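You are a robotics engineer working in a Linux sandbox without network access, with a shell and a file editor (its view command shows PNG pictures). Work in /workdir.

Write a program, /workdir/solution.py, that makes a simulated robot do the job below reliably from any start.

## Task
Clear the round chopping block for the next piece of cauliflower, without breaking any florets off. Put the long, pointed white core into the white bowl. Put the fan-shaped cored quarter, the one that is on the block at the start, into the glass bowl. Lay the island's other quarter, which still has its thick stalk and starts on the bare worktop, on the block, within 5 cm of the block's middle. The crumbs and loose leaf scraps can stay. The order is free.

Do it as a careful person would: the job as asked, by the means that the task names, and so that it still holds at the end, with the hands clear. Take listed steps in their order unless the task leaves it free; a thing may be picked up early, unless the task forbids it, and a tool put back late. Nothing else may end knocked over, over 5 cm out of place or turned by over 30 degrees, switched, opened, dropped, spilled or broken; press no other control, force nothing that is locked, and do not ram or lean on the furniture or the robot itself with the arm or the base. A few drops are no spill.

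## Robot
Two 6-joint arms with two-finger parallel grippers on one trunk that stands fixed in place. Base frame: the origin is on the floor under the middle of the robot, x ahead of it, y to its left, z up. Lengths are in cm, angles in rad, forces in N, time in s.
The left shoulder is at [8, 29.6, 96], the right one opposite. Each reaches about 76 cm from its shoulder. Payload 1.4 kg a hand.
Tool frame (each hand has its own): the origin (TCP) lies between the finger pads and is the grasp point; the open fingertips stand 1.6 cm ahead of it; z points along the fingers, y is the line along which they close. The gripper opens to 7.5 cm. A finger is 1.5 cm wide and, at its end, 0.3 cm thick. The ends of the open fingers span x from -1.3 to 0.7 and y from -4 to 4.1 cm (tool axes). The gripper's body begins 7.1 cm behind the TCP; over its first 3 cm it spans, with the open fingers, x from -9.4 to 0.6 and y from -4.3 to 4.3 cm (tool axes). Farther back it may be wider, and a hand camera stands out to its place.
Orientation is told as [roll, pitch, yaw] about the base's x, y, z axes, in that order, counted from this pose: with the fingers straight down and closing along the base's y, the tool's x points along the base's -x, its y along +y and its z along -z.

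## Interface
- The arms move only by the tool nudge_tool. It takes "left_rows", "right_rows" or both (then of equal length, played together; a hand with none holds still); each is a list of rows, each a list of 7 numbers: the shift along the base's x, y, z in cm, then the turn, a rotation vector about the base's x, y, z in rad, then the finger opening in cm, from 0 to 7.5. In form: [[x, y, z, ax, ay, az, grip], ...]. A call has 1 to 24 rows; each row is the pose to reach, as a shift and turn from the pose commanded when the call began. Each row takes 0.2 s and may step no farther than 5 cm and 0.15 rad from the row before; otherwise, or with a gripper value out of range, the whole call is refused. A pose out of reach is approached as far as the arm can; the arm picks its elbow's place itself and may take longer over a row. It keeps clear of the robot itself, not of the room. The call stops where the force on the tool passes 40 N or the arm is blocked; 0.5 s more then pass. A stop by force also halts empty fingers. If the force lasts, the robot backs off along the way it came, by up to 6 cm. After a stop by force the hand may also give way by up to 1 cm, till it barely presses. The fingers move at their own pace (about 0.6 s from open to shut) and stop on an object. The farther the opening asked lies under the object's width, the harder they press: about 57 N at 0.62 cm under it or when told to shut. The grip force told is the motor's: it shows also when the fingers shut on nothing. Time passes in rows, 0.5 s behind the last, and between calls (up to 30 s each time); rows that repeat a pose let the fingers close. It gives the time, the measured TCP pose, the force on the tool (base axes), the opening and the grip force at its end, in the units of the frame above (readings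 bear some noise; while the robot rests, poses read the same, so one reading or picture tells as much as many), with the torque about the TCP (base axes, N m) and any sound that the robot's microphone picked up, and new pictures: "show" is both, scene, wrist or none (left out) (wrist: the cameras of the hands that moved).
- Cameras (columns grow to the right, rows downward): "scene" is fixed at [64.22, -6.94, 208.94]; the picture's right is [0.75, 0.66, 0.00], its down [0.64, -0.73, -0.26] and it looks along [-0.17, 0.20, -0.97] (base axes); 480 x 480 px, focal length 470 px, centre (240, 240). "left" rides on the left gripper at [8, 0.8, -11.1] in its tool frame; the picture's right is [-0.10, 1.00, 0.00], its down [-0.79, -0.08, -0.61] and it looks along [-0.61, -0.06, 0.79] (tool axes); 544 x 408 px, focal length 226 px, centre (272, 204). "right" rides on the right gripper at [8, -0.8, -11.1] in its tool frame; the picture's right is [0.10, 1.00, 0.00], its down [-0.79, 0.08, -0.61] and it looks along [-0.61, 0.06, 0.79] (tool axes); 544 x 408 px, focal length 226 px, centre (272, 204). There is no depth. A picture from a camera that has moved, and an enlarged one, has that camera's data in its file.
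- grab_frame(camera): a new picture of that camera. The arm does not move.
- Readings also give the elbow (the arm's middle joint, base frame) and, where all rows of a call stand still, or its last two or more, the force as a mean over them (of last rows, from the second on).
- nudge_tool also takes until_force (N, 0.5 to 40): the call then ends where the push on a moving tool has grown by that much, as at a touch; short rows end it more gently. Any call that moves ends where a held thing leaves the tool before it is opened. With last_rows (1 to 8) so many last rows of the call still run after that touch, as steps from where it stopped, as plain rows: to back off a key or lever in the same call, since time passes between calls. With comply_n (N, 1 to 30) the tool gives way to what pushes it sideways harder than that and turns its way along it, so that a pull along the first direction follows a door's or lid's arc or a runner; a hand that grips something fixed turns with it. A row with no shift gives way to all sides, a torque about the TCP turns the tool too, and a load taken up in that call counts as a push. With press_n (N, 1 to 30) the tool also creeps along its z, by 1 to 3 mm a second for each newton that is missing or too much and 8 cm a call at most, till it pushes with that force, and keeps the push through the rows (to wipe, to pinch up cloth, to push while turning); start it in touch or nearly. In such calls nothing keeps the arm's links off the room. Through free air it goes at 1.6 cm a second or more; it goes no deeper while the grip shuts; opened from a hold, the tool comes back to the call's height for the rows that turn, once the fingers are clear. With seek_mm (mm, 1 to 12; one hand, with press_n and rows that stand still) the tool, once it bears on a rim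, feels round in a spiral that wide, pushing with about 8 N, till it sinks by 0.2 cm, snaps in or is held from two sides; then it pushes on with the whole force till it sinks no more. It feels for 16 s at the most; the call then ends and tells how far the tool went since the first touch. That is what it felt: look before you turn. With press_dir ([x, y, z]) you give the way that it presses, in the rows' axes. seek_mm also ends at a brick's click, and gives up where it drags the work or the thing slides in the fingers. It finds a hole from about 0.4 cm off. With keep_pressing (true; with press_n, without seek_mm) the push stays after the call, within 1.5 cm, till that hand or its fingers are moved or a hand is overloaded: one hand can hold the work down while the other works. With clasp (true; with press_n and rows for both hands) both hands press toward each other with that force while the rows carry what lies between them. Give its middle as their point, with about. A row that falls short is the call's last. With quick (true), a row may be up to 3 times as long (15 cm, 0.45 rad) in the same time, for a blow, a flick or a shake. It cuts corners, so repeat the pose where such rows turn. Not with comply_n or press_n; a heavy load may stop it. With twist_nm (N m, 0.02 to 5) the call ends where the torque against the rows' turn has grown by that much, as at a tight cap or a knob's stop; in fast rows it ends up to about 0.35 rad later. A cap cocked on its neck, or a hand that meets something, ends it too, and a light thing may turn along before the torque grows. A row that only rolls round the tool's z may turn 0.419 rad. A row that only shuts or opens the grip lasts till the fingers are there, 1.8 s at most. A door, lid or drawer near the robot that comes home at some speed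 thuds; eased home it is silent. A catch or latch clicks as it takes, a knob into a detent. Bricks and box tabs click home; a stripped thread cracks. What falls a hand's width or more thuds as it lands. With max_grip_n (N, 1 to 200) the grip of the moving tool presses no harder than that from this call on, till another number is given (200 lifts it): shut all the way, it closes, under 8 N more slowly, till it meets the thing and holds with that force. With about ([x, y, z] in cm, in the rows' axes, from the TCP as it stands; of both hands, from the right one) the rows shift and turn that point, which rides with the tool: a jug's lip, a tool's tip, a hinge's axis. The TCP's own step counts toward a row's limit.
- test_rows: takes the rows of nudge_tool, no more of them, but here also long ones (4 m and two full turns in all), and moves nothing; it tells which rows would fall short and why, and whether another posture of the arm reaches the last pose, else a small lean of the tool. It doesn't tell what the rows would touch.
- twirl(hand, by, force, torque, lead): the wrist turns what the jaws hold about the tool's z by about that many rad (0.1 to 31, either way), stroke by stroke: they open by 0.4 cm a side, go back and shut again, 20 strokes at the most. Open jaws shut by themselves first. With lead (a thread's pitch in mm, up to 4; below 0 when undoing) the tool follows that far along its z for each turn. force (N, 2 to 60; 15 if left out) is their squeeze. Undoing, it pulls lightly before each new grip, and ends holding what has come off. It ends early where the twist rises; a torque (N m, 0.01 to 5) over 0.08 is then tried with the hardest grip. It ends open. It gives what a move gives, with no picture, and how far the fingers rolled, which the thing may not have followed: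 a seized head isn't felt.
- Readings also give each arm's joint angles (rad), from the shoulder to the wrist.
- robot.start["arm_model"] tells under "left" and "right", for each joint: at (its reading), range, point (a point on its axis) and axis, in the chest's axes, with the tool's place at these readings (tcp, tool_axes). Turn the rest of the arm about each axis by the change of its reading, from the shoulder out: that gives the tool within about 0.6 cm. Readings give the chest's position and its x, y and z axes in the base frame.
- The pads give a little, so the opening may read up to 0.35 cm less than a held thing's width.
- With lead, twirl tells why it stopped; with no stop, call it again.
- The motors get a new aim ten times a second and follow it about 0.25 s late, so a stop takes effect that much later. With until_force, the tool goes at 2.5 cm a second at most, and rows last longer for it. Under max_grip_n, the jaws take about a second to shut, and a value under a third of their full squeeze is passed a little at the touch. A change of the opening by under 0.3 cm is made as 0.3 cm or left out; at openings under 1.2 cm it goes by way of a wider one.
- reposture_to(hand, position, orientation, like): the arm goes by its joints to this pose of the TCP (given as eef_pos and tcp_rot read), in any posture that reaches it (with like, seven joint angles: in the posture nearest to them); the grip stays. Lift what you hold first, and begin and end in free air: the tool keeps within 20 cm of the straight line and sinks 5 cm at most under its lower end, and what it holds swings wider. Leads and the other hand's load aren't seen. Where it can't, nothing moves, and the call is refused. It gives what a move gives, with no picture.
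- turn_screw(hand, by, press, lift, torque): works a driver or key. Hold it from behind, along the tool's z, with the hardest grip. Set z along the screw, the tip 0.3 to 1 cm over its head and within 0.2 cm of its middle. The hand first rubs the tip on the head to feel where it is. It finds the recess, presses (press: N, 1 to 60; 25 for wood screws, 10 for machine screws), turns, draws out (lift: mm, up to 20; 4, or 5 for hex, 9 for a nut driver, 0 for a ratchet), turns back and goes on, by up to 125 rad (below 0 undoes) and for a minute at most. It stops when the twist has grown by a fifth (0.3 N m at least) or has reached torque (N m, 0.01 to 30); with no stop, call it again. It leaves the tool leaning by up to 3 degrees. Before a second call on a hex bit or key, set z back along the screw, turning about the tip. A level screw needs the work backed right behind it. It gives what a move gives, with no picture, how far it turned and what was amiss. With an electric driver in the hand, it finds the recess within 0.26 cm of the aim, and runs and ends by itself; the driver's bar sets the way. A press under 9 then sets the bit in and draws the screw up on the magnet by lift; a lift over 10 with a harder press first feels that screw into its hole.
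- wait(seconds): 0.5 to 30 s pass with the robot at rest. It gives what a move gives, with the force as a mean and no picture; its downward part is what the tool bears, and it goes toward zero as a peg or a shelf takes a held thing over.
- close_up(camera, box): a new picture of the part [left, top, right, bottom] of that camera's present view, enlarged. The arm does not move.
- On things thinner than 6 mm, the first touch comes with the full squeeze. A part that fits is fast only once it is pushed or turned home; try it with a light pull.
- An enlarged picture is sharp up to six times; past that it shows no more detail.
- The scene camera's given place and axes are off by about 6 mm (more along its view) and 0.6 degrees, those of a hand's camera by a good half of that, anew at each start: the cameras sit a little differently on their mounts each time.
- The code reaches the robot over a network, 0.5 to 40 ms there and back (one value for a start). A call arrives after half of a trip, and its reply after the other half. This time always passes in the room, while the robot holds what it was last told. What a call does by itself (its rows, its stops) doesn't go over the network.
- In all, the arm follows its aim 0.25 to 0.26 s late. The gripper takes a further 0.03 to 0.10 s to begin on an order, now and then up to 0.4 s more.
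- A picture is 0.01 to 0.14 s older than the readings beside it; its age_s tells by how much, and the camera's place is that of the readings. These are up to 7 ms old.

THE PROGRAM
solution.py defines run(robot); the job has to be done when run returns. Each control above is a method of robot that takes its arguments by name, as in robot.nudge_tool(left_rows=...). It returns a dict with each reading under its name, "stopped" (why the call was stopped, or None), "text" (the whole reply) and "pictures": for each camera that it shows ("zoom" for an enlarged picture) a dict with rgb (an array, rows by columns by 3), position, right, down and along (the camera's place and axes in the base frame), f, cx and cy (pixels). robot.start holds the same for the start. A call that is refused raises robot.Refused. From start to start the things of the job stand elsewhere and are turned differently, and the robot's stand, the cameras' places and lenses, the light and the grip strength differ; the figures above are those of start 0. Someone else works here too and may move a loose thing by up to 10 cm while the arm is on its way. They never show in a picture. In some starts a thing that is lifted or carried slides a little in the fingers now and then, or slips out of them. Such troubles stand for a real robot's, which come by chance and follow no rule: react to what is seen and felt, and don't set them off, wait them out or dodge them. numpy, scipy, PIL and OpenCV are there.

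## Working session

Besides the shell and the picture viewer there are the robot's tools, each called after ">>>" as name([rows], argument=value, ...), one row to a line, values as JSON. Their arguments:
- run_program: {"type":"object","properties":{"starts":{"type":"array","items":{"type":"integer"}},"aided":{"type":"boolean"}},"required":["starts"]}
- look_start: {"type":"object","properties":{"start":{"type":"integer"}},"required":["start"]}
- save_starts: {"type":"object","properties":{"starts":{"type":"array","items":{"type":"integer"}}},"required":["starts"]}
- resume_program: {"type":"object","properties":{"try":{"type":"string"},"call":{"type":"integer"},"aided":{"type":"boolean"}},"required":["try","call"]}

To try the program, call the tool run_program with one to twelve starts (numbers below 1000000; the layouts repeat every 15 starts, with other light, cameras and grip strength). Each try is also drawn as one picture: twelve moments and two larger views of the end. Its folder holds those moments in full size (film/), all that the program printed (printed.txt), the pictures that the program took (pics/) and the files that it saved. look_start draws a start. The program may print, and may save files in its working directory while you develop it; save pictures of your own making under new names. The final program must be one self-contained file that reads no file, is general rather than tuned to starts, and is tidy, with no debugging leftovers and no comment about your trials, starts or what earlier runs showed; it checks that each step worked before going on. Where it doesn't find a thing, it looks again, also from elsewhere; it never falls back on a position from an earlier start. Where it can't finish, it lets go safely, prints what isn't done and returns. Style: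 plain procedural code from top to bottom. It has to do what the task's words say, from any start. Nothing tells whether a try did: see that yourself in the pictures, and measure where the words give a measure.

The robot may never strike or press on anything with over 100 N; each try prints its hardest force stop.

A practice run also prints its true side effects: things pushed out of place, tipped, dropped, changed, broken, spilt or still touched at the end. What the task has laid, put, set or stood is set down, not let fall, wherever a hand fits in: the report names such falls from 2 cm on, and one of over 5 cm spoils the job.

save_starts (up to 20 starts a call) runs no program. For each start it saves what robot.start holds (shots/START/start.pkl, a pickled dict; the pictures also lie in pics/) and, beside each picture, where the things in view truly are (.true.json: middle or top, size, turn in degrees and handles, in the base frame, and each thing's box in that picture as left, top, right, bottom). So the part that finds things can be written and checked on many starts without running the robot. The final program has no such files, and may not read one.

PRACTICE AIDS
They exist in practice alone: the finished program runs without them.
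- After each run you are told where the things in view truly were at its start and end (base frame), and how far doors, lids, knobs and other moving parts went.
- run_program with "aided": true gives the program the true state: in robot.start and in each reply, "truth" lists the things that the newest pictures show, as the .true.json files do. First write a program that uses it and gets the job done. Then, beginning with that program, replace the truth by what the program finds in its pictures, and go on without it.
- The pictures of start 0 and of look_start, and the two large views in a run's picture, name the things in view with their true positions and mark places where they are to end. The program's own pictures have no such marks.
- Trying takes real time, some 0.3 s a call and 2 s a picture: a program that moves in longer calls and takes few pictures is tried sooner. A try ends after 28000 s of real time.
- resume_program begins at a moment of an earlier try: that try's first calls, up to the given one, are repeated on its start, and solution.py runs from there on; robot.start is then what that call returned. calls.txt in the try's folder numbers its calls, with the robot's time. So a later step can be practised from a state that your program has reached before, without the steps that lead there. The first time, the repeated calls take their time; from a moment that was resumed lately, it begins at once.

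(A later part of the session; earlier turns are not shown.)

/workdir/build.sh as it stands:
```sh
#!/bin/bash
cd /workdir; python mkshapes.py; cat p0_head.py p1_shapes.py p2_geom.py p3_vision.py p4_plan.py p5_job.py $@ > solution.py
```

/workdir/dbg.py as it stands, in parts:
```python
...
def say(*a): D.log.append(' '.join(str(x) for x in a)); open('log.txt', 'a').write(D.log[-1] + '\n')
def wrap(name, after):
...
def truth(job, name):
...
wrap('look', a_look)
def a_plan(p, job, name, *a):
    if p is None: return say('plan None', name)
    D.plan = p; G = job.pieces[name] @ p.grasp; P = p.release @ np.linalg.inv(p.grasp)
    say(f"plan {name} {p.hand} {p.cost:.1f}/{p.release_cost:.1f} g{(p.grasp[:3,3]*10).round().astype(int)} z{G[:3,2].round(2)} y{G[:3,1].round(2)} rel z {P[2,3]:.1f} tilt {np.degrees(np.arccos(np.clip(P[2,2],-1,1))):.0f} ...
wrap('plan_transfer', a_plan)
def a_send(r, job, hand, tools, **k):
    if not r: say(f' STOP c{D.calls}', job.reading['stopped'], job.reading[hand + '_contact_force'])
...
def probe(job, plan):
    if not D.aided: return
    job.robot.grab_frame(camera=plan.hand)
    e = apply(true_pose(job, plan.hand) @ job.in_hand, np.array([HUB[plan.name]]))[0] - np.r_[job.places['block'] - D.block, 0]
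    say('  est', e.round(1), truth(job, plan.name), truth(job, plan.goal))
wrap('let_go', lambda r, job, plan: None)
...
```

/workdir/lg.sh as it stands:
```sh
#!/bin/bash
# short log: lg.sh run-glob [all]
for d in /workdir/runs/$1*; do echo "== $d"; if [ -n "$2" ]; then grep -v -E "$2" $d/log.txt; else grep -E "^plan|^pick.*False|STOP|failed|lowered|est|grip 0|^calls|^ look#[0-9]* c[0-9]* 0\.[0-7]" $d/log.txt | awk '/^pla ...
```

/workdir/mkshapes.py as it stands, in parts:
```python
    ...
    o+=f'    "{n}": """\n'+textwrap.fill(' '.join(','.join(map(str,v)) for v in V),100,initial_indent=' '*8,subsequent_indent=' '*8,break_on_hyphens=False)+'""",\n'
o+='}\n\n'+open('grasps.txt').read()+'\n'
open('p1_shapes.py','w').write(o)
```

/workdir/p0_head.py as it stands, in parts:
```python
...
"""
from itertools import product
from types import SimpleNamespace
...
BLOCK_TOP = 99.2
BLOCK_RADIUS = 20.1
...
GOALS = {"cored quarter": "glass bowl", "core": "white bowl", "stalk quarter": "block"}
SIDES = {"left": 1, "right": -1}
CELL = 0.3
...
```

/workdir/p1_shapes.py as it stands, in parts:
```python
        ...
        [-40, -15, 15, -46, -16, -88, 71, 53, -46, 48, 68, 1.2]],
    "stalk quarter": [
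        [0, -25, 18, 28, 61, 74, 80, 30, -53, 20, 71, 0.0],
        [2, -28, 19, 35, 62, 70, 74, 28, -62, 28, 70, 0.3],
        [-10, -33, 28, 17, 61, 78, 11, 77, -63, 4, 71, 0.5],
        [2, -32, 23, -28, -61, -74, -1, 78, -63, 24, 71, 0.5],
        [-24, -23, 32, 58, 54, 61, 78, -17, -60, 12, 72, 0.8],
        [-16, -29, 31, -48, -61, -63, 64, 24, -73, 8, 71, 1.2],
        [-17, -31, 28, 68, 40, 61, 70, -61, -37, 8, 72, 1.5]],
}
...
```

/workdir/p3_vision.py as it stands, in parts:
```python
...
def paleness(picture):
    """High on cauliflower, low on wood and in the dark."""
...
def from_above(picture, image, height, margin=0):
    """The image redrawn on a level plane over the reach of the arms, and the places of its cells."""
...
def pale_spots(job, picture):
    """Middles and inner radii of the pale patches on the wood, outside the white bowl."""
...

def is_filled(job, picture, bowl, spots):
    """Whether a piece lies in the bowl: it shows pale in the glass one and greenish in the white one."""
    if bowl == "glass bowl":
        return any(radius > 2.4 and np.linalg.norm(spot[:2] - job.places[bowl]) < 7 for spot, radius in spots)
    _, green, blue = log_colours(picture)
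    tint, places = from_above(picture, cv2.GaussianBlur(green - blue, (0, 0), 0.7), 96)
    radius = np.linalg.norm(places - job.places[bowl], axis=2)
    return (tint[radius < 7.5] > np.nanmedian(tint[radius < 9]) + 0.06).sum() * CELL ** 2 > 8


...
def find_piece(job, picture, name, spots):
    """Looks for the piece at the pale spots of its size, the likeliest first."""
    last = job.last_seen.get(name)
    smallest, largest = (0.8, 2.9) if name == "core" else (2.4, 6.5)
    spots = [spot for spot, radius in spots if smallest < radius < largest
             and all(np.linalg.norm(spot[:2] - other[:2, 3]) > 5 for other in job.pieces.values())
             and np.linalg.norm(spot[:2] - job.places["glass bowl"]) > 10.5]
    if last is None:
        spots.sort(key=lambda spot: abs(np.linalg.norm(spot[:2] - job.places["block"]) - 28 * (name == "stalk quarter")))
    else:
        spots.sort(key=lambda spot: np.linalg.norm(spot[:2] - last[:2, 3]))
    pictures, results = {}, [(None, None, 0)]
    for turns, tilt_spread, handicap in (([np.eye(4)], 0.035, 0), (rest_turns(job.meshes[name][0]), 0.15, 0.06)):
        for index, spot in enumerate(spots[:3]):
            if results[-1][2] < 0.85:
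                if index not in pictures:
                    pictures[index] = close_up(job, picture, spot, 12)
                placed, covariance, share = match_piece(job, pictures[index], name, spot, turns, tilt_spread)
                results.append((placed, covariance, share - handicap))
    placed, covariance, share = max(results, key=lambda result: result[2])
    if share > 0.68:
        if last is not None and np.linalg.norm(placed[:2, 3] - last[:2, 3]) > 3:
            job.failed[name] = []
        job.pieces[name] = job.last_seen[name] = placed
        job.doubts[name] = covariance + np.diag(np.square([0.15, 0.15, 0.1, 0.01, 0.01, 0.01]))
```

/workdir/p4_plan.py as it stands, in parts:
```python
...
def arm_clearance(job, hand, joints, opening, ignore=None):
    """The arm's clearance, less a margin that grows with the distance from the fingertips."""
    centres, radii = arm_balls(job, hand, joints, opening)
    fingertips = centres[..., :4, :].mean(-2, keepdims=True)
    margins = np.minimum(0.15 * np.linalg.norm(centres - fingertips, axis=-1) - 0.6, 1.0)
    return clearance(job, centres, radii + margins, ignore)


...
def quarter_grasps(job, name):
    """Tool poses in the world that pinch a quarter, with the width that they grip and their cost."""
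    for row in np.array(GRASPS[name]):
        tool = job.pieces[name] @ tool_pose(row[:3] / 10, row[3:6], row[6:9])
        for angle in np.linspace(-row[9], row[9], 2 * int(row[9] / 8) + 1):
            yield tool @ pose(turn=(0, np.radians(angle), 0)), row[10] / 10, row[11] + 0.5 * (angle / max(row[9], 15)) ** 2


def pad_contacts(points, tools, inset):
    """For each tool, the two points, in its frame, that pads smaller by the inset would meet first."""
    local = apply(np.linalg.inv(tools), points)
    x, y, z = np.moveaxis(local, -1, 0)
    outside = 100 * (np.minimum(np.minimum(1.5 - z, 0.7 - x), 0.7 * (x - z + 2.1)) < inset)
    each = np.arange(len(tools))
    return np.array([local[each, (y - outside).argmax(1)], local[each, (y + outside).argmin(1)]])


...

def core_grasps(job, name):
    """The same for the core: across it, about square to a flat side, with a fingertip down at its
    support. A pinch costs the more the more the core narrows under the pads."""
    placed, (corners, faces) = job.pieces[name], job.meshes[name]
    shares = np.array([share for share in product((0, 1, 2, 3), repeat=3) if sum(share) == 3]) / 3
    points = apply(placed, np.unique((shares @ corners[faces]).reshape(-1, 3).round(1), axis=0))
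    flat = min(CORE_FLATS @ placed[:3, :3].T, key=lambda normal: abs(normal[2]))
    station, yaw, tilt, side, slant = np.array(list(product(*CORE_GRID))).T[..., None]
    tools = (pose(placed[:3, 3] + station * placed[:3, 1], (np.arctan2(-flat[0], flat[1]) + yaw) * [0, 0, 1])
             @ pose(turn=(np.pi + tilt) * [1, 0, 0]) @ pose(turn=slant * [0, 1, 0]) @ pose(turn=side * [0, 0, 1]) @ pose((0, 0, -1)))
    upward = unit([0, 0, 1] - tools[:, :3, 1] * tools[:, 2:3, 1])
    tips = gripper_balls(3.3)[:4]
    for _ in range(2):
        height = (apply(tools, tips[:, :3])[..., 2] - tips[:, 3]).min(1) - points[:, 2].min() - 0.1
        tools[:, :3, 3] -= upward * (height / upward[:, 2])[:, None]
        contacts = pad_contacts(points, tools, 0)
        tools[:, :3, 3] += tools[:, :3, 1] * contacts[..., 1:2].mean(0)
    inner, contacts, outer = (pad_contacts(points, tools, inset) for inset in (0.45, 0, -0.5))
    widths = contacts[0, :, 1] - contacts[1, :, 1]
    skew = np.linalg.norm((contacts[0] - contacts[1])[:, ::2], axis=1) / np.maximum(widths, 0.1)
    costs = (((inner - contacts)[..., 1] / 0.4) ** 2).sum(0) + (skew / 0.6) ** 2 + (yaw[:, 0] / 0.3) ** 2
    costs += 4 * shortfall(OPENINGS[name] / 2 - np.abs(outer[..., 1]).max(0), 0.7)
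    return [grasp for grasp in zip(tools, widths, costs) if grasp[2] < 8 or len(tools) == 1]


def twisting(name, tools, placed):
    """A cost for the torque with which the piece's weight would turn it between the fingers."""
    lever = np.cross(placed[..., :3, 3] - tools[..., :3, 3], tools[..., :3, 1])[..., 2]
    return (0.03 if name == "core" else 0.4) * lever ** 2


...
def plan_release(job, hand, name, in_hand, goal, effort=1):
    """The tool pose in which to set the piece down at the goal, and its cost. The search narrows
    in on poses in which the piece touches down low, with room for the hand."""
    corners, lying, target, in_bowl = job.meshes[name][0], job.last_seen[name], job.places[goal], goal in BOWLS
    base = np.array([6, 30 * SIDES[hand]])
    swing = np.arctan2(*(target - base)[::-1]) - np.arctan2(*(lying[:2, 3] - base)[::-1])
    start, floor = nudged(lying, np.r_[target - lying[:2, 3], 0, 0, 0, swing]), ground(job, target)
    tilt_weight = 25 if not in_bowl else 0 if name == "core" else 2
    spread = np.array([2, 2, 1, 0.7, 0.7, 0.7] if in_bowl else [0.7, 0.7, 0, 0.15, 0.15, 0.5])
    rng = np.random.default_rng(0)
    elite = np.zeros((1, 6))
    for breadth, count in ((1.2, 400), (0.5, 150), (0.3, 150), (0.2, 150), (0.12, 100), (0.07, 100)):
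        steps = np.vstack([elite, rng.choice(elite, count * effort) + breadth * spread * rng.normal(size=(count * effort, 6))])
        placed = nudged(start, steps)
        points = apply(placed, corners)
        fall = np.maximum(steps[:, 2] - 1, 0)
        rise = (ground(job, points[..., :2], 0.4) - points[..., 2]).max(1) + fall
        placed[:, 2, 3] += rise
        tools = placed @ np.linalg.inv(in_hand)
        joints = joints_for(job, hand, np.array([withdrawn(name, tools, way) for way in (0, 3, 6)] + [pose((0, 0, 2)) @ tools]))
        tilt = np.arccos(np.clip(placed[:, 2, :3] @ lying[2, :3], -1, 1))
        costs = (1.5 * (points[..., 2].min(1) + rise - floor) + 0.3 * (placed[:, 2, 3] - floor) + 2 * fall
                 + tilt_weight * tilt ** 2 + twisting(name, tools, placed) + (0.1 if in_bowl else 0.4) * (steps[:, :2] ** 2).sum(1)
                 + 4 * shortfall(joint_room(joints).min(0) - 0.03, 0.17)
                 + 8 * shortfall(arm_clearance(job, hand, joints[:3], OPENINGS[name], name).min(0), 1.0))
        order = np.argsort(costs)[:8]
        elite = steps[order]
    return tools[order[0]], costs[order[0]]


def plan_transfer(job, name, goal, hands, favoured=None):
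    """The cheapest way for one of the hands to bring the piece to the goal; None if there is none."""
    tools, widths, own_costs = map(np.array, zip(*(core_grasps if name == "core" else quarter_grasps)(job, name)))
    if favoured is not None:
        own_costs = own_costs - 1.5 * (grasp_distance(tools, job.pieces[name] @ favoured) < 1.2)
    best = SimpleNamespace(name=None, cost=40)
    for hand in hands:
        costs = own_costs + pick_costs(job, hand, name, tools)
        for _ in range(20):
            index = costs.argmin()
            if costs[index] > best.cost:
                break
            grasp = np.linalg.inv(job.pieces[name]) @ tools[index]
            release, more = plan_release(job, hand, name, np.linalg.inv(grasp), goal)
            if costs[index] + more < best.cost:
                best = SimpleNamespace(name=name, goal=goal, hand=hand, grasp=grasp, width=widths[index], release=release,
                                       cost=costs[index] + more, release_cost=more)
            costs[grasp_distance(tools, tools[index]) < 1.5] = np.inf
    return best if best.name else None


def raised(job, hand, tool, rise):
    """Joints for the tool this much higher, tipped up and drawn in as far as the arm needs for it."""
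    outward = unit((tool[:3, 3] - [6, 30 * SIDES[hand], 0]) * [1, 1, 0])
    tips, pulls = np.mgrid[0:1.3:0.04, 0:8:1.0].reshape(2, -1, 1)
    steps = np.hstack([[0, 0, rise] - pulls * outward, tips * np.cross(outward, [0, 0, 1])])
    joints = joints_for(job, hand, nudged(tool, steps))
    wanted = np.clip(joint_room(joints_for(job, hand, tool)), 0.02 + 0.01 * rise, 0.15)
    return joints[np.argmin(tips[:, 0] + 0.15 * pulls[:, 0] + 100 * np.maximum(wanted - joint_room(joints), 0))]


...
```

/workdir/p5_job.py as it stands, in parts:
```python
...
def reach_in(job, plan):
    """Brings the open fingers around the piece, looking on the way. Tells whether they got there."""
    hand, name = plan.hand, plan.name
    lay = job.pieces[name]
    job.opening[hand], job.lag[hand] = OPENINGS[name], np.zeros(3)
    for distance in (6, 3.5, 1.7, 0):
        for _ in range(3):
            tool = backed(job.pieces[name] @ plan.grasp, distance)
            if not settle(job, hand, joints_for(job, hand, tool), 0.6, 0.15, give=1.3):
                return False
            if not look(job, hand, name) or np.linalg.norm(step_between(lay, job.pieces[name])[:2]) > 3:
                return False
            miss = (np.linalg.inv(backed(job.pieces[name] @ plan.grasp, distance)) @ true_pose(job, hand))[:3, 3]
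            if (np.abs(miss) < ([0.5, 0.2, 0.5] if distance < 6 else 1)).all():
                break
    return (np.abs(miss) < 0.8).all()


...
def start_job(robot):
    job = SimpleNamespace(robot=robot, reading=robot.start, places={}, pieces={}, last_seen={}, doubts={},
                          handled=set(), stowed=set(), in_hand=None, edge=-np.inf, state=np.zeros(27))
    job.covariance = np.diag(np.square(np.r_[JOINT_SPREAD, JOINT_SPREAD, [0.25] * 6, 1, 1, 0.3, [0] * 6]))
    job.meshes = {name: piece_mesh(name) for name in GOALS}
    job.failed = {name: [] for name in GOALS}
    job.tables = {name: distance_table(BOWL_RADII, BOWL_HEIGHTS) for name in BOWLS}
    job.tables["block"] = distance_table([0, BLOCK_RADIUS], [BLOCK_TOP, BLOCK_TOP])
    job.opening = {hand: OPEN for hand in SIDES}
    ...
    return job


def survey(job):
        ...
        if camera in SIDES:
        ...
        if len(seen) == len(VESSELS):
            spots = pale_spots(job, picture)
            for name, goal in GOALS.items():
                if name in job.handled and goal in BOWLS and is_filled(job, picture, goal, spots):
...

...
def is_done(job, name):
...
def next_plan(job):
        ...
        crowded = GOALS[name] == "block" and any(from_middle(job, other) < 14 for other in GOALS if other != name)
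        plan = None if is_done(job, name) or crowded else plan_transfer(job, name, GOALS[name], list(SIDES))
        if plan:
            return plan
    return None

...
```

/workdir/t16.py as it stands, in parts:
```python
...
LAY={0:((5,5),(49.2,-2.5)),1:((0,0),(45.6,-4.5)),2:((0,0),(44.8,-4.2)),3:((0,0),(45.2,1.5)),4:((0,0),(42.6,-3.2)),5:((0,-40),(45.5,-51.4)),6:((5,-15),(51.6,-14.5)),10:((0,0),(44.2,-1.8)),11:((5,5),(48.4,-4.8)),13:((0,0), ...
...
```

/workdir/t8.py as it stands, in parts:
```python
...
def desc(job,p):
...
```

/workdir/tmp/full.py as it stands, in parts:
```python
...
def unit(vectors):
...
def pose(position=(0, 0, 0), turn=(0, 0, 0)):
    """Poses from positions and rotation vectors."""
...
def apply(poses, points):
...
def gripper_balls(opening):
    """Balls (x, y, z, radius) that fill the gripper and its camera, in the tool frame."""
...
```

>>> run_program(starts=[13], aided=true)

```text
start 13: the program ran to its end; ended at 306 s after 210 calls; force stops 0; side effects: none; picture: runs/018_start13/film.png
truly, at the start (base frame, cm): cauliflower core middle [56.2, 44.8, 102.0], turned 90.0 degrees; white bowl middle [70.0, 8.0, 95.9], turned 90.0 degrees; cored cauliflower quarter middle [55.4, 26.8, 105.4], turned 90.0 degrees; glass bowl middle [42.7, -9.6, 96.1], turned 80.0 degrees; cauliflower quarter middle [40.0, 18.9, 98.4], turned -90.0 degrees; chopping block top [60.0, 40.0, 99.2], turned 90.0 degrees; small leaf scrap middle [49.2, 37.6, 99.5], turned 90.0 degrees; cauliflower floret middle [39.6, 24.4, 95.1], turned -90.0 degrees; green leaf scrap middle [48.8, 32.9, 99.7], turned 90.0 degrees; cauliflower floret middle [37.3, 21.0, 94.0], turned -90.0 degrees; cauliflower floret middle [42.3, 21.4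, 93.9], turned -90.0 degrees; cauliflower floret middle [37.2, 17.4, 94.4], turned -90.0 degrees; cauliflower floret middle [52.5, 28.6, 104.6], turned 90.0 degrees; cauliflower floret middle [37.8, 16.0, 96.5], turned -90.0 degrees; cauliflower floret middle [42.8, 17.6, 94.2], turned -90.0 degrees; cauliflower floret middle [53.5, 27.0, 102.0], turned 90.0 degrees
truly, at the end (base frame, cm): cauliflower core middle [55.9, 45.5, 102.0], turned 90.0 degrees; white bowl middle [70.0, 8.0, 95.9], turned 90.0 degrees; cored cauliflower quarter middle [55.4, 26.8, 105.4], turned 90.0 degrees; glass bowl middle [42.7, -9.6, 96.1], turned 80.0 degrees; cauliflower quarter middle [40.0, 18.9, 98.4], turned -90.0 degrees; chopping block top [60.0, 40.0, 99.2], turned 90.0 degrees; small leaf scrap middle [49.2, 37.6, 99.5], turned 90.0 degrees; cauliflower crumb middle [46.7, 30.6, 99.4], turned 90.0 degrees; green leaf scrap middle [48.8, 32.9, 99.7], turned 90.0 degrees; cauliflower floret middle [39.6, 24.4, 95.1], turned -90.0 degrees; cauliflower floret middle [37.3, 21.0, 94.0], turned -90.0 degrees; cauliflower floret middle [52.5, 28.6, 104.6], turned 90.0 degrees; cauliflower floret middle [42.3, 21.4, 93.9], turned -90.0 degrees; cauliflower floret middle [37.2, 17.4, 94.4], turned -90.0 degrees; cauliflower floret middle [37.8, 16.0, 96.5], turned -90.0 degrees; cauliflower crumb middle [56.2, 51.4, 99.3], turned 90.0 degrees
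```

```bash
cd /workdir; grep -E "^TEST|STOP" runs/018*/log.txt | sed -E 's/ +/ /g' | cut -c1-200
```

```text
TEST -1.5 0 0.48 1 0 28 cost 1.1+0.1 w4.6 miss [ 0.1 0.2 -0.3] lag [-0.3 -0.1 -1.6] w [3.33, 3.33, 3.33, 3.33] slid [-0.7 0.7 -0.3] [-3. -5. 2.] T[56.9, 44.6, 104.4] y85 t12
TEST -1.5 0 0.48 1 -0.3 28 cost 1.2+inf w4.5
TEST -1.5 0 0.36 1 -0.3 28 cost 1.6+inf w4.2
TEST -2.2 0 0.48 1 -0.15 28 cost 1.6+inf w4.5
TEST -0.8 0 0.48 1 -0.15 28 cost 3.7+0.0 w4.5 miss [ 0.1 0.2 -0.6] lag [-0.1 0. -1.6] w [3.25, 3.25, 3.25, 3.25] slid [-0.5 0.7 0.2] [-4. -3. 2.] T[57.0, 45.3, 104.0] y84 t12
TEST -1.5 0 0.48 0 -0.3 28 cost 1.7+0.2 w4.1 miss [-0.3 -0.4 -0.6] lag [-0.2 0.2 -2.1] w [3.38, 3.38, 3.38, 3.38] slid [-0.2 -0.7 0.2] [3. 0. 1.] T[57.0, 45.9, 104.2] y85 t2
TEST -0.5 0 0.48 0 -0.3 28 cost 2.1+0.0 w4.0 miss [-0.2 -0.4 -0.6] lag [-0. 0.3 -1.7] w [3.3, 3.3, 3.3, 3.3] slid [-0.2 -0.4 -0. ] [ 2. -1. -1.] T[56.2, 45.7, 104.2] y88 t2
TEST -1.5 0 0.6 1 0 28 cost 1.6+0.1 w4.9 not reached
TEST 0.6 0 0.48 1 0 28 cost 3.4+0.0 w4.6 miss [ 0.1 0.4 -0.6] lag [-0.2 -0. -1.8] w [3.33, 3.33, 3.33, 3.3] slid [ 0. 0.7 -0.6] [-10. -10. -5.] T[56.4, 45.3, 104.2] y89 t2
```

```bash
cd /workdir
python - <<'E'
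s=open('p4_plan.py').read()
a,b=s.index('def pad_contacts('),s.index('def twisting(')
s=s[:a]+'''def core_grasps(job, name):
    """The same for the core: across its thick end, with the lower fingertip down at its support."""
    placed = job.pieces[name]
    station, yaw, tilt, side, slant = np.array(list(product(
        (-1.9, -1.3, -0.7), (-0.2, -0.1, 0, 0.1, 0.2), np.arange(-0.6, 0.61, 0.12), (0, np.pi), np.arange(-0.9, 0.91, 0.15)))).T[..., None]
    heading = np.arctan2(placed[1, 1], placed[0, 1])
    tools = (pose(placed[:3, 3] + station * placed[:3, 1], (heading + yaw) * [0, 0, 1]) @ pose(turn=(np.pi + tilt) * [1, 0, 0])
             @ pose(turn=slant * [0, 1, 0]) @ pose(turn=side * [0, 0, 1]) @ pose((0, 0, -1)))
    section = apply(placed, CORE_SECTION + [0, -1.3, 0])
    across = apply(np.linalg.inv(tools), section)[..., 1]
    tools = tools @ pose(np.outer(across.max(1) + across.min(1), [0, 0.5, 0]))
    upward = unit([0, 0, 1] - tools[:, :3, 1] * tools[:, 2:3, 1])
    tips = gripper_balls(3.3)[:4]
    height = (apply(tools, tips[:, :3])[..., 2] - tips[:, 3]).min(1) - section[:, 2].min() - 0.1
    tools[:, :3, 3] -= upward * (height / upward[:, 2])[:, None]
    costs = (station + 1.3) ** 2 + (yaw / 0.15) ** 2 + (tilt / 0.5) ** 4 + slant ** 2
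    return zip(tools, np.ptp(across, axis=1), costs[:, 0])


'''+s[b:]
s=s.replace("2 * int(row[9] / 8) + 1","2 * int(row[9] / 4) + 1")
s=s.replace("0.15 * np.linalg.norm(centres - fingertips, axis=-1) - 0.6, 1.0)","0.11 * np.linalg.norm(centres - fingertips, axis=-1) - 0.45, 1.0)")
s=s.replace('''    swing = np.arctan2(*(target - base)[::-1]) - np.arctan2(*(lying[:2, 3] - base)[::-1])
''','''    swing = job.swings.get(goal, np.arctan2(*(target - base)[::-1]) - np.arctan2(*(lying[:2, 3] - base)[::-1]))
''')
s=s.replace("else [0.7, 0.7, 0, 0.15, 0.15, 0.5])","else [0.7, 0.7, 0, 0.15, 0.15, 0.5 * (goal not in job.swings)])")
s=s.replace('''def raised(''','''def plan_relay(job, name, limit):
    """A move to a free place on the block, from which the other hand can bring the piece to its
    goal; None unless both moves together cost less than the limit."""
    lay, best, choice = job.pieces[name], None, None
    for first, second in permutations(SIDES):
        places = sorted(job.free, key=lambda place: np.linalg.norm(place - [6, 30 * SIDES[second]]))
        for place, swing in product(places[:1], (0, -0.4, 0.4, -0.8, 0.8)):
            job.places["relay"], job.swings["relay"] = place, swing
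            plan = plan_transfer(job, name, "relay", [first], limit=limit)
            if plan:
                job.pieces[name] = job.last_seen[name] = plan.release @ np.linalg.inv(plan.grasp)
                onward = plan_transfer(job, name, GOALS[name], [second], limit=limit - plan.cost)
                job.pieces[name] = job.last_seen[name] = lay
                if onward:
                    best, choice, limit = plan, (place, swing), plan.cost + onward.cost
    if best:
        job.places["relay"], job.swings["relay"] = choice
    return best


def raised(''')
s=s.replace("hands, favoured=None):","hands, favoured=None, limit=40):").replace("cost=40)","cost=limit)")
open('p4_plan.py','w').write(s)
s=open('p0_head.py').read().replace("import product","import permutations, product"); open('p0_head.py','w').write(s)
s=open('grasps.txt').read()
a=s.index('    "stalk quarter"')
s=s[:a]+'''    "stalk quarter": [
        [0, -25, 18, 28, 61, 74, 87, 17, -46, 24, 71, 0.0],
        [2, -28, 19, 35, 62, 70, 80, 15, -54, 28, 70, 0.6],
        [2, -32, 23, -28, -61, -74, -1, 78, -63, 24, 71, 2.0]],
}
# The section of the core's thick end, without the stubs.
CORE_SECTION = np.array([[1.6, 0, -1.45], [-1.9, 0, -1.45], [-1.5, 0, 0.2], [-0.5, 0, 1.1], [0.8, 0, 1.5]])
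'''
open('grasps.txt','w').write(s)
s=open('p3_vision.py').read()
s=s.replace('''def is_filled(''','''def free_places(job, picture):
    """Places on the block with bare wood all around them."""
    pale, places = from_above(picture, cv2.GaussianBlur(paleness(picture), (0, 0), 0.7), BLOCK_TOP)
    on_block = np.linalg.norm(places - job.places["block"], axis=2) < BLOCK_RADIUS
    taken = ndimage.binary_opening(np.abs(pale - np.nanmedian(pale[on_block])) > 0.15, iterations=2)
    return places[ndimage.distance_transform_edt(on_block & ~taken) * CELL > 5.5]


def is_filled(''')
open('p3_vision.py','w').write(s)
s=open('p5_job.py').read()
s=s.replace('''            spots = pale_spots(job, picture)
''','''            spots, job.free = pale_spots(job, picture), free_places(job, picture)
''')
s=s.replace("edge=-np.inf,",'edge=-np.inf, free=[], swings={"origin": 0},\n                         ')
s=s.replace('''        plan = None if is_done(job, name) or crowded else plan_transfer(job, name, GOALS[name], list(SIDES))
        if plan:
            return plan
''','''        if is_done(job, name) or crowded:
            continue
        plan = plan_transfer(job, name, GOALS[name], list(SIDES))
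        if plan is None or plan.release_cost > 6:
            plan = plan_relay(job, name, plan.cost if plan else 30) or plan
        if plan:
            return plan
''')
s=s.replace('''    return (np.abs(miss) < 0.8).all()''','''    return (np.abs(miss) < 0.8 + 0.4 * (name == "core")).all()''')
open('p5_job.py','w').write(s)
E
./build.sh; cat > t22.py <<'E'
from t16 import *
for n in eval(sys.argv[1]):
    job=lay(n); print(n); o=np.array(LAY[n][0]); job.free=[o+[55.5,27.]]
    for name in GOALS:
        t0=time.time()
        if name[:5] in sys.argv[2].split(','):
            p=plan_transfer(job,name,GOALS[name],list(SIDES)); print('  ',name[:5],desc(job,p),f'{time.time()-t0:.0f}s')
            if name=='core' and (p is None or p.release_cost>6):
                p=plan_relay(job,name,30); print('   relay',desc(job,p),job.swings,f'{time.time()-t0:.0f}s'); job.pieces[name]=job.last_seen[name]=p.release@np.linalg.inv(p.grasp)
                print('   then',desc(job,plan_transfer(job,name,GOALS[name],list(SIDES))))
        job.pieces.pop(name)
E
python t22.py "13,0,5,6,14" core; python t22.py "13,2,3,4,6,10,14" stalk
```

```text
13
   core l 2.7/2.2 g[ -9 -16   8] z[ 0.34  0.3  -0.89] y[ 0.94 -0.    0.35] room 0.40 | com z 99.6 off 0.5 tilt 82 low 0.0 w 3.6 fall 0.0 room 0.37 gap 1.0 2s
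0
   core l 4.4/2.3 g[-12 -13  10] z[ 0.56 -0.   -0.83] y[ 0.83 -0.    0.56] room 0.26 | com z 99.7 off 0.6 tilt 81 low 0.0 w 3.9 fall 0.0 room 0.39 gap 1.1 1s
5
   core r 3.8/2.2 g[-10 -18  10] z[ 0.37  0.47 -0.8 ] y[0.88 0.09 0.46] room 0.19 | com z 99.4 off 0.3 tilt 90 low 0.0 w 3.7 fall 0.0 room 0.49 gap 1.0 2s
6
   core l 8.9/8.0 g[-10 -12   9] z[ 0.46 -0.15 -0.88] y[ 0.89 -0.    0.46] room 0.40 | com z 101.5 off 5.2 tilt 82 low 1.6 w 3.8 fall 0.4 room 0.50 gap 1.1 2s
   relay l 3.5/2.6 g[-10 -12   9] z[ 0.46 -0.15 -0.88] y[ 0.89 -0.    0.46] room 0.40 | com z 101.9 off 24.1 tilt 14 low 6.9 w 3.8 fall 0.0 room 0.50 gap 0.8 {'origin': 0, 'relay': -0.4} 11s
   then l 8.5/6.3 g[-10 -15   9] z[ 0.52 -0.23 -0.83] y[ 0.76 -0.33  0.56] room 0.49 | com z 100.3 off 5.5 tilt 90 low 0.5 w 3.7 fall 0.2 room 0.31 gap 0.9
14
   core r 7.8/2.7 g[-12 -19  11] z[ 0.46  0.48 -0.74] y[0.82 0.08 0.56] room 0.07 | com z 99.4 off 1.3 tilt 87 low 0.2 w 3.9 fall 0.2 room 0.71 gap 1.4 2s
13
   stalk l 1.4/1.2 g[  0 -25  18] z[ 0.87  0.17 -0.47] y[0.28 0.61 0.74] room 0.66 | com z 102.6 off 0.0 tilt 1 low 6.9 w 7.1 fall 0.0 room 1.08 gap 1.3 0s
2
   stalk l 1.4/1.2 g[  0 -25  18] z[ 0.9   0.11 -0.43] y[0.28 0.61 0.74] room 0.66 | com z 102.6 off 0.0 tilt 1 low 6.9 w 7.1 fall 0.0 room 1.07 gap 1.4 0s
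3
   stalk l 4.7/1.6 g[  2 -28  19] z[ 0.93 -0.17 -0.32] y[0.35 0.62 0.7 ] room 0.41 | com z 102.7 off 0.0 tilt 2 low 6.9 w 7.0 fall 0.0 room 1.11 gap 1.0 0s
4
   stalk l 1.9/1.3 g[  0 -25  18] z[ 0.95 -0.05 -0.31] y[0.28 0.61 0.74] room 0.44 | com z 102.6 off 0.1 tilt 1 low 6.9 w 7.1 fall 0.0 room 0.60 gap 1.0 0s
6
   stalk l 1.7/1.3 g[  0 -25  18] z[ 0.95 -0.05 -0.31] y[0.28 0.61 0.74] room 0.65 | com z 102.6 off 0.1 tilt 1 low 6.9 w 7.1 fall 0.0 room 0.55 gap 1.0 0s
10
   stalk l 1.9/1.3 g[  0 -25  18] z[ 0.95 -0.05 -0.31] y[0.28 0.61 0.74] room 0.44 | com z 102.6 off 0.1 tilt 1 low 6.9 w 7.1 fall 0.0 room 0.60 gap 1.0 0s
14
   stalk r 1.4/1.2 g[  0 -25  18] z[ 0.92  0.06 -0.39] y[0.28 0.61 0.74] room 0.44 | com z 102.6 off 0.0 tilt 1 low 6.9 w 7.1 fall -0.0 room 0.68 gap 1.4 0s
```

```bash
cd /workdir; python - <<'E'
s=open('p5_job.py').read()
s=s.replace('''plan.release_cost > 6:
            plan = plan_relay(job, name, plan.cost if plan else 30) or plan''','''plan.cost > 7:
            plan = plan_relay(job, name, plan.cost if plan else 30) or plan''')
open('p5_job.py','w').write(s)
s=open('dbg.py').read()
s=s.replace("def a_plan(p, job, name, *a):\n    if p is None: return say('plan None', name)","def a_plan(p, job, name, *a, **k):\n    if k: return\n    if p is None: return say('plan None', name)")
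s=s.replace("wrap('plan_transfer', a_plan)","wrap('plan_transfer', a_plan)\nwrap('plan_relay', lambda p, job, name, lim: say('plan relay', len(job.free), p and (p.hand, round(p.cost, 1), job.places['relay'].round(1), job.swings['relay'])))")
s=s.replace("truth(job, plan.name), truth(job, plan.goal))","truth(job, plan.name))")
open('dbg.py','w').write(s)
E
./build.sh dbg.py
```

```text
(no output)
```

>>> run_program(starts=[18,21,29,34], aided=true)

```text
start 18: the program ran to its end; ended at 178 s after 138 calls; force stops 0; side effects: cauliflower core was let fall 3 cm into its place; picture: runs/019_start18/film.png
truly, at the start (base frame, cm): cauliflower core middle [56.2, 44.8, 102.0], turned 90.0 degrees; white bowl middle [70.0, 8.0, 95.9], turned 90.0 degrees; cored cauliflower quarter middle [55.4, 26.8, 105.4], turned 90.0 degrees; glass bowl middle [45.2, 1.5, 96.1], turned -86.0 degrees; cauliflower quarter middle [40.0, 18.9, 98.4], turned -90.0 degrees; chopping block top [60.0, 40.0, 99.2], turned 90.0 degrees; small leaf scrap middle [49.2, 37.6, 99.5], turned 90.0 degrees; cauliflower floret middle [39.6, 24.4, 95.1], turned -90.0 degrees; green leaf scrap middle [48.8, 32.9, 99.7], turned 90.0 degrees; cauliflower floret middle [37.3, 21.0, 94.0], turned -90.0 degrees; cauliflower floret middle [42.3, 21.4, 93.9], turned -90.0 degrees; cauliflower floret middle [37.2, 17.4, 94.4], turned -90.0 degrees; cauliflower floret middle [52.5, 28.6, 104.6], turned 90.0 degrees; cauliflower floret middle [37.8, 16.0, 96.5], turned -90.0 degrees; cauliflower floret middle [42.8, 17.6, 94.2], turned -90.0 degrees; cauliflower floret middle [53.5, 27.0, 102.0], turned 90.0 degrees
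truly, at the end (base frame, cm): cauliflower core middle [69.8, 7.3, 95.6], turned 128.0 degrees; white bowl middle [70.0, 8.0, 95.9], turned 90.0 degrees; cored cauliflower quarter middle [44.6, 3.1, 98.2], turned 31.0 degrees; glass bowl middle [45.2, 1.5, 96.1], turned -86.0 degrees; cauliflower quarter middle [60.0, 40.7, 106.2], turned -51.0 degrees; chopping block top [60.0, 40.0, 99.2], turned 90.0 degrees; small leaf scrap middle [49.2, 37.6, 99.5], turned 90.0 degrees; green leaf scrap middle [48.8, 32.9, 99.7], turned 90.0 degrees; cauliflower floret middle [56.2, 44.7, 102.9], turned -51.0 degrees; cauliflower floret middle [56.6, 40.6, 101.8], turned -51.0 degrees; cauliflower crumb middle [56.2, 51.4, 99.3], turned 90.0 degrees; cauliflower floret middle [58.8, 37.8, 102.2], turned -51.0 degrees; pale leaf rib middle [56.8, 34.3, 99.8], turned 90.0 degrees; cauliflower crumb middle [58.4, 37.1, 99.4], turned 90.0 degrees; cauliflower floret middle [60.2, 44.1, 101.7], turned -51.0 degrees; cauliflower floret middle [60.1, 37.1, 104.3], turned -51.0 degrees
truly, parts that move: west island top drawer slides from 0 (shut) to 420 (open) mm: 0 at the start, 0 to 0 on the way, 0 at the end

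start 21: the program ran to its end; ended at 255 s after 185 calls; force stops 0; side effects: core was dropped, not set down; cauliflower core was let fall 6 cm into its place; picture: runs/019_start21/film.png
truly, at the start (base frame, cm): cauliflower core middle [61.2, 29.8, 102.0], turned 90.0 degrees; white bowl middle [75.0, -7.0, 95.9], turned 90.0 degrees; cored cauliflower quarter middle [60.4, 11.8, 105.4], turned 90.0 degrees; glass bowl middle [51.6, -14.5, 96.1], turned 7.0 degrees; cauliflower quarter middle [45.0, 3.9, 98.4], turned -90.0 degrees; chopping block top [65.0, 25.0, 99.2], turned 90.0 degrees; cauliflower floret middle [44.6, 9.4, 95.1], turned -90.0 degrees; small leaf scrap middle [54.2, 22.6, 99.5], turned 90.0 degrees; cauliflower floret middle [42.3, 6.0, 94.0], turned -90.0 degrees; green leaf scrap middle [53.8, 17.9, 99.7], turned 90.0 degrees; cauliflower floret middle [47.3, 6.4, 93.9], turned -90.0 degrees; cauliflower floret middle [42.2, 2.4, 94.4], turned -90.0 degrees; cauliflower floret middle [47.8, 2.6, 94.2], turned -90.0 degrees; cauliflower floret middle [42.8, 1.0, 96.5], turned -90.0 degrees; cauliflower floret middle [47.6, 1.4, 96.4], turned -90.0 degrees; cauliflower leaf middle [47.7, 0.2, 96.7], turned -90.0 degrees
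truly, at the end (base frame, cm): cauliflower core middle [75.2, -7.0, 95.7], turned 44.0 degrees; white bowl middle [75.0, -7.0, 95.9], turned 90.0 degrees; cored cauliflower quarter middle [50.0, -13.8, 98.4], turned 59.0 degrees; glass bowl middle [51.6, -14.5, 96.1], turned 7.0 degrees; cauliflower quarter middle [65.6, 25.7, 106.3], turned -72.0 degrees; chopping block top [65.0, 25.0, 99.2], turned 90.0 degrees; cauliflower floret middle [49.6, -19.5, 98.2], turned 59.0 degrees; small leaf scrap middle [54.2, 22.6, 99.5], turned 90.0 degrees; cauliflower floret middle [47.4, -16.8, 96.2], turned 59.0 degrees; cauliflower crumb middle [61.2, 36.4, 99.3], turned 90.0 degrees; green leaf scrap middle [53.8, 17.9, 99.7], turned 90.0 degrees; cauliflower floret middle [51.8, -18.4, 95.7], turned 59.0 degrees
truly, parts that move: west island top drawer slides from 0 (shut) to 420 (open) mm: 0 at the start, 0 to 0 on the way, 0 at the end

start 29: the program ran to its end; ended at 282 s after 224 calls; force stops 0; side effects: crumb was pushed out of place; picture: runs/019_start29/film.png
truly, at the start (base frame, cm): cauliflower core middle [56.2, 14.8, 102.0], turned 90.0 degrees; white bowl middle [70.0, -22.0, 95.9], turned 90.0 degrees; cored cauliflower quarter middle [55.4, -3.2, 105.4], turned 90.0 degrees; glass bowl middle [45.0, -33.2, 96.1], turned 158.0 degrees; cauliflower quarter middle [40.0, -11.1, 98.4], turned -90.0 degrees; chopping block top [60.0, 10.0, 99.2], turned 90.0 degrees; cauliflower floret middle [37.8, -14.0, 96.5], turned -90.0 degrees; cauliflower leaf middle [42.7, -14.8, 96.7], turned -90.0 degrees; cauliflower floret middle [37.2, -12.6, 94.4], turned -90.0 degrees; cauliflower floret middle [42.6, -13.6, 96.4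], turned -90.0 degrees; cauliflower floret middle [42.8, -12.4, 94.2], turned -90.0 degrees; cauliflower floret middle [37.3, -9.0, 94.0], turned -90.0 degrees; east island top drawer middle [55.2, 35.0, 76.2], slid to 0.0 (shut 0.0, open 42.0); cauliflower floret middle [42.3, -8.6, 93.9], turned -90.0 degrees; sheet pan middle [66.4, 42.8, 92.6], turned 72.0 degrees
truly, at the end (base frame, cm): cauliflower core middle [68.0, -19.9, 93.5], turned 43.0 degrees; white bowl middle [70.0, -22.0, 95.9], turned 90.0 degrees; cored cauliflower quarter middle [43.2, -33.1, 98.6], turned 93.0 degrees; glass bowl middle [45.0, -33.2, 96.1], turned 158.0 degrees; cauliflower quarter middle [59.1, 10.7, 106.2], turned -134.0 degrees; chopping block top [60.0, 10.0, 99.2], turned 90.0 degrees; cauliflower floret middle [40.1, -31.5, 98.3], turned 93.0 degrees; cauliflower floret middle [42.5, -36.6, 95.8], turned 93.0 degrees; cauliflower floret middle [40.7, -33.1, 95.6], turned 93.0 degrees; cauliflower floret middle [45.9, -38.0, 97.3], turned 93.0 degrees; cauliflower floret middle [44.4, -29.6, 96.1], turned 93.0 degrees; cauliflower floret middle [46.9, -35.4, 95.1], turned 93.0 degrees; cauliflower floret middle [46.2, -31.4, 94.7], turned 93.0 degrees; cauliflower leaf middle [46.0, -28.4, 94.7], turned 93.0 degrees; cauliflower crumb middle [56.2, 21.4, 99.3], turned 90.0 degrees
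truly, parts that move: east island top drawer slides from 0 (shut) to 420 (open) mm: 0 at the start, 0 to 0 on the way, 0 at the end

start 34: the program ran to its end; ended at 192 s after 155 calls; force stops 0; side effects: none; picture: runs/019_start34/film.png
truly, at the start (base frame, cm): cauliflower core middle [56.2, 44.8, 102.0], turned 90.0 degrees; white bowl middle [70.0, 8.0, 95.9], turned 90.0 degrees; cored cauliflower quarter middle [55.4, 26.8, 105.4], turned 90.0 degrees; glass bowl middle [42.6, -3.2, 96.1], turned -48.0 degrees; cauliflower quarter middle [40.0, 18.9, 98.4], turned -90.0 degrees; chopping block top [60.0, 40.0, 99.2], turned 90.0 degrees; small leaf scrap middle [49.2, 37.6, 99.5], turned 90.0 degrees; cauliflower floret middle [39.6, 24.4, 95.1], turned -90.0 degrees; green leaf scrap middle [48.8, 32.9, 99.7], turned 90.0 degrees; cauliflower floret middle [37.3, 21.0, 94.0], turned -90.0 degrees; cauliflower floret middle [42.3, 21.4, 93.9], turned -90.0 degrees; cauliflower floret middle [37.2, 17.4, 94.4], turned -90.0 degrees; cauliflower floret middle [52.5, 28.6, 104.6], turned 90.0 degrees; cauliflower floret middle [37.8, 16.0, 96.5], turned -90.0 degrees; cauliflower floret middle [42.8, 17.6, 94.2], turned -90.0 degrees; cauliflower floret middle [53.5, 27.0, 102.0], turned 90.0 degrees
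truly, at the end (base frame, cm): cauliflower core middle [72.0, 8.7, 95.0], turned 124.0 degrees; white bowl middle [69.9, 8.1, 95.9], turned 90.0 degrees; cored cauliflower quarter middle [42.4, -2.2, 98.2], turned -11.0 degrees; glass bowl middle [42.6, -3.2, 96.1], turned -47.0 degrees; cauliflower quarter middle [60.3, 41.2, 106.3], turned -67.0 degrees; chopping block top [60.0, 40.0, 99.2], turned 90.0 degrees; small leaf scrap middle [49.2, 37.6, 99.5], turned 90.0 degrees; green leaf scrap middle [48.8, 32.9, 99.7], turned 90.0 degrees; cauliflower floret middle [57.9, 45.9, 102.7], turned -67.0 degrees; cauliflower crumb middle [56.2, 51.4, 99.3], turned 90.0 degrees; cauliflower floret middle [57.2, 41.9, 101.7], turned -67.0 degrees; cauliflower floret middle [58.5, 38.6, 102.4], turned -67.0 degrees; cauliflower floret middle [59.5, 37.6, 104.5], turned -67.0 degrees; pale leaf rib middle [56.8, 34.3, 99.8], turned 90.0 degrees; cauliflower crumb middle [58.4, 37.1, 99.4], turned 90.0 degrees; cauliflower floret middle [61.7, 44.2, 101.7], turned -67.0 degrees
truly, parts that move: west island top drawer slides from 0 (shut) to 420 (open) mm: 0 at the start, 0 to 0 on the way, 0 at the end
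```

```bash
cd /workdir; ./lg.sh 019 | cut -c1-130
```

```text
== /workdir/runs/019_start18
plan cored quarter left 1.6/2.7 g[-27 -25 11] z[ 0.92 -0.01 -0.39] y[0.38 0.27 0.88] rel z 98.1 tilt 36
 grip 0 c22 w6.97 F26.1 dz 0.0
 lowered c40 off [-0.4 -0.5 -1. ] com [44.9 0.8 97.2] F [-3.6, 1.6, -2.3]
 est [46.9 0.3 99.5] T[46.6, 1.1, 99.3] y34 t34
plan core left 1.5/2.1 g[-10 -13 9] z[ 0.46 -0. -0.89] y[ 0.89 -0. 0.46] rel z 99.2 tilt 60
 grip 0 c70 w3.19 F24.7 dz 0.0
 look#22 c77 0.77/3 step [-0. -0. -0.] 1d miss [ 0.24 0.72 -0.86] [11. 20. -2.] w3.01 lag [-0.2 -0.1 0.4] T[68.1, 9.8, 108.3] y124
 lowered c86 off [-0.2 -0.2 0.4] com [70.2 8.9 99.6] F [-5.2, 2.4, -2.4]
 est [69.4 8.7 98.2] T[67.7, 9.5, 99.0] y133 t61
plan stalk quarter left 3.2/1.6 g[ 2 -28 19] z[ 0.93 -0.15 -0.32] y[0.35 0.61 0.72] rel z 102.7 tilt 3
 grip 0 c110 w6.91 F26.6 dz 0.0
 look#29 c114 0.72/3 step [0. 0.1 0.2] 1d miss [ 0.45 0.02 -0.21] [ 2. -2. 1.] w6.91 lag [0.6 0. 2.4] T[40.0, 18.8, 101.6] y-90 t1
 lowered c127 off [0.3 0.3 0.1] com [ 59.8 41.6 102.8] F [-6.8, 0.3, -0.7]
 est [ 60.3 40. 106.4] T[59.9, 40.7, 106.2] y-51 t1
calls 138
== /workdir/runs/019_start21
plan cored quarter right 1.8/2.5 g[-13 -37 14] z[ 0.71 0.56 -0.44] y[0.18 0.46 0.87] rel z 97.6 tilt 36
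 grip 0 c21 w6.57 F23.4 dz 0.0
 travel failed c28 err 8.3 [0.26 0.7 0.34 1.3 0.19 0.76] [0.21 0.45 0.82 1.25 0.11 0.6 ]
 lowered c45 off [ 0.1 0.1 -0.8] com [ 52.4 -13.4 96.8] F [-4.1, -1.4, -2.6]
 est [ 51.5 -12.7 98.6] T[51.2, -12.1, 98.9] y71 t34
plan core left 7.8/8.2 g[-10 -11 9] z[ 0.45 -0.15 -0.88] y[ 0.89 -0.01 0.46] rel z 101.5 tilt 80
 STOP c76 stopped in row 1 (left hand): the held thing left the tool; the commanded pose is now the measured one [-0.1, -0.1, 0.5]
 grip 0 c76 w0.0 F0.0 dz 0.0
pick c76 False
plan core left 9.8/8.8 g[-10 -14 9] z[ 0.48 0.03 -0.88] y[ 0.86 -0.23 0.46] rel z 101.1 tilt 93
 grip 0 c102 w3.31 F23.9 dz 0.0
 look#32 c118 0.76/3 step [ 0.1 0.3 -0.2] 4d miss [2.92 0.71 0.58] [ 5. 36. 7.] w3.24 lag [ 0. -0.1 -0.3] T[71.6, -0.8, 107.1] y38
 lowered c125 off [-0.1 -0. -2. ] com [ 68.7 -2.6 102.8] F [8.4, -4.2, 0.9]
 est [ 69.2 -2.6 103.1] T[71.3, -0.8, 103.5] y38 t46
plan stalk quarter left 0.2/1.3 g[ 0 -25 18] z[ 0.95 -0.06 -0.3 ] y[0.28 0.59 0.76] rel z 102.7 tilt 2
 grip 0 c157 w6.73 F26.1 dz 0.0
 lowered c176 off [ 0.4 -0. -0.1] com [ 66.5 26.5 102.4] F [-2.8, 0.2, -1.1]
 est [ 65.2 24.6 106. ] T[65.4, 25.4, 106.3] y-72 t3
calls 185
== /workdir/runs/019_start29
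plan cored quarter right 1.6/2.7 g[-38 -8 11] z[ 0.91 0.16 -0.38] y[0.35 0.2 0.91] rel z 98.3 tilt 37
 grip 0 c22 w6.62 F28.8 dz 0.0
 lowered c42 off [ 0.1 0.2 -1.2] com [ 44.9 -31.9 97.1] F [-3.8, -0.8, 0.4]
 est [ 45.9 -31.2 99.7] T[45.9, -32.1, 99.3] y88 t36
plan core left 4.8/3.1 g[-11 0 10] z[ 0.4 -0.61 -0.68] y[ 0.82 -0.09 0.56] rel z 102.1 tilt 15
 grip 0 c71 w3.32 F25.8 dz 0.0
 lowered c89 off [ 0. -0.1 -0.2] com [ 64.4 -2.6 101.6] F [2.2, -0.2, -0.6]
 est [ 64.3 -1. 102.4] T[63.9, 0.2, 103.2] y96 t10
plan core right 6.0/2.3 g[-14 -20 11] z[ 0.55 0.38 -0.74] y[ 0.82 -0.08 0.56] rel z 99.5 tilt 100
 grip 0 c120 w2.38 F24.7 dz 0.0
 look#32 c124 0.70/3 step [-0. 0.2 0.1] 3d miss [ 0.74 0.27 -0.89] [-0. 3. -1.] w2.38 lag [-0.2 -0.3 2.6] T[64.9, 0.4, 104.7] y80 
 look#33 c129 0.77/3 step [0.6 0.5 0.4] 14d miss [ 0.73 -0.04 -0.92] [ 5. 13. -10.] w2.32 lag [-0.1 -0.3 -0.4] T[69.9, -20.9, 108.
 look#34 c132 0.77/3 step [ 0.1 -0.3 0.3] 4d miss [ 0.69 0.2 -1.37] [ 9. 12. -9.] w2.32 lag [-0. 0.3 -0.4] T[69.4, -21.7, 108.2] y
 STOP c143 stopped in row 3 (right hand): the held thing left the tool; the commanded pose is now the measured one [-0.2, -0.4, 0.
 lowered c143 off [ 0.3 0. -0.7] com [ 70.1 -21.9 98.3] F [-0.2, -0.4, 0.2]
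 est [ 69.6 -20.8 97. ] T[68.0, -19.9, 93.5] y43 t86
plan stalk quarter left -0.0/1.2 g[ 0 -25 18] z[ 0.92 0.06 -0.4 ] y[0.29 0.6 0.75] rel z 102.6 tilt 1
 look#42 c178 0.72/3 step [ 0.2 -0.4 0.5] 2d miss [ 0.11 -0.17 -2.33] [1. 0. 1.] w7.48 lag [-0.1 -0.2 0. ] T[41.9, -10.8, 98.5] y-
 look#46 c193 0.79/3 step [0.1 0. 0.1] 1d miss [ 0.34 0.01 -0.07] [-0. 1. 1.] w7.48 lag [-0.1 -0.3 -0.7] T[40.1, -11.2, 98.4] y-87
 grip 0 c194 w7.16 F23.3 dz 0.0
 look#48 c202 0.76/3 step [ 0. -0.1 0.1] 1d miss [ 0.67 -0.03 -0.39] [-1. -0. 1.] w7.16 lag [ 0.5 -0.4 0.6] T[59.7, 10.7, 110.3] y
 lowered c213 off [ 0.4 0. -0.6] com [ 60.1 10.3 102. ] F [-4.3, 2.0, -1.3]
 est [ 60.1 9.8 105.6] T[60.1, 10.8, 106.3] y-106 t6
calls 224
== /workdir/runs/019_start34
plan cored quarter left 2.8/2.6 g[-13 -37 14] z[ 0.63 0.7 -0.33] y[0.04 0.4 0.91] rel z 97.5 tilt 39
 look#12 c23 0.79/3 step [-0.2 -0.1 0.2] 1d miss [-0.15 0.15 -1.82] [-0. 1. 1.] w7.51 lag [-0.2 0.2 0.4] T[55.4, 26.8, 105.4] y90 
 grip 0 c29 w6.66 F24.6 dz 0.0
 lowered c49 off [ 0.2 -0.3 -1.5] com [43.9 -2.5 96.1] F [2.0, -1.9, 0.8]
 est [45. -3.9 98. ] T[44.2, -3.9, 99.1] y-9 t38
plan core left 1.5/2.1 g[ -9 -13 6] z[ 0.46 -0. -0.89] y[ 0.89 -0. 0.46] rel z 99.3 tilt 62
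 grip 0 c81 w3.09 F22.8 dz 0.0
 look#30 c89 0.63/3 step [ 0.1 -0.5 0.5] 18d miss [-0.19 1.15 -1.11] [24. 29. 5.] w2.99 lag [-0.2 0. -0.5] T[66.2, 9.3, 106.1] y13
 look#31 c94 0.70/3 step [ 0. -0. -0.1] 1d miss [-0.2 1.13 -1.09] [24. 28. 5.] w2.99 lag [-0.2 0.1 1.6] T[66.1, 9.6, 107.8] y125 t
 lowered c104 off [ 0.3 -0.3 0.3] com [70.9 9.6 99.6] F [-3.7, 0.6, -1.1]
 est [68.6 8.5 98. ] T[66.2, 9.3, 98.4] y132 t66
plan stalk quarter left 0.6/1.3 g[ 0 -25 18] z[ 0.95 -0.05 -0.32] y[0.28 0.6 0.75] rel z 102.7 tilt 2
 look#37 c128 0.78/3 step [-0. 0. 0.] 0d miss [ 0.06 0.03 -0.05] [ 0. 0. -0.] w7.51 lag [ 0.6 -0.1 0.5] T[40.0, 18.9, 98.4] y-90 t
 grip 0 c129 w7.0 F25.2 dz 0.0
 look#38 c132 0.78/3 step [0.1 0.2 0.2] 2d miss [ 0.32 -0.05 -0.08] [-1. -1. 0.] w7.0 lag [ 0.8 -0.1 2.5] T[40.1, 18.8, 101.2] y-9
 lowered c146 off [0.5 0.1 0.5] com [ 61.5 41.9 103.2] F [-9.1, -0.1, -1.1]
 est [ 60.4 39.8 106.8] T[60.2, 40.8, 106.3] y-65 t4
calls 155
```

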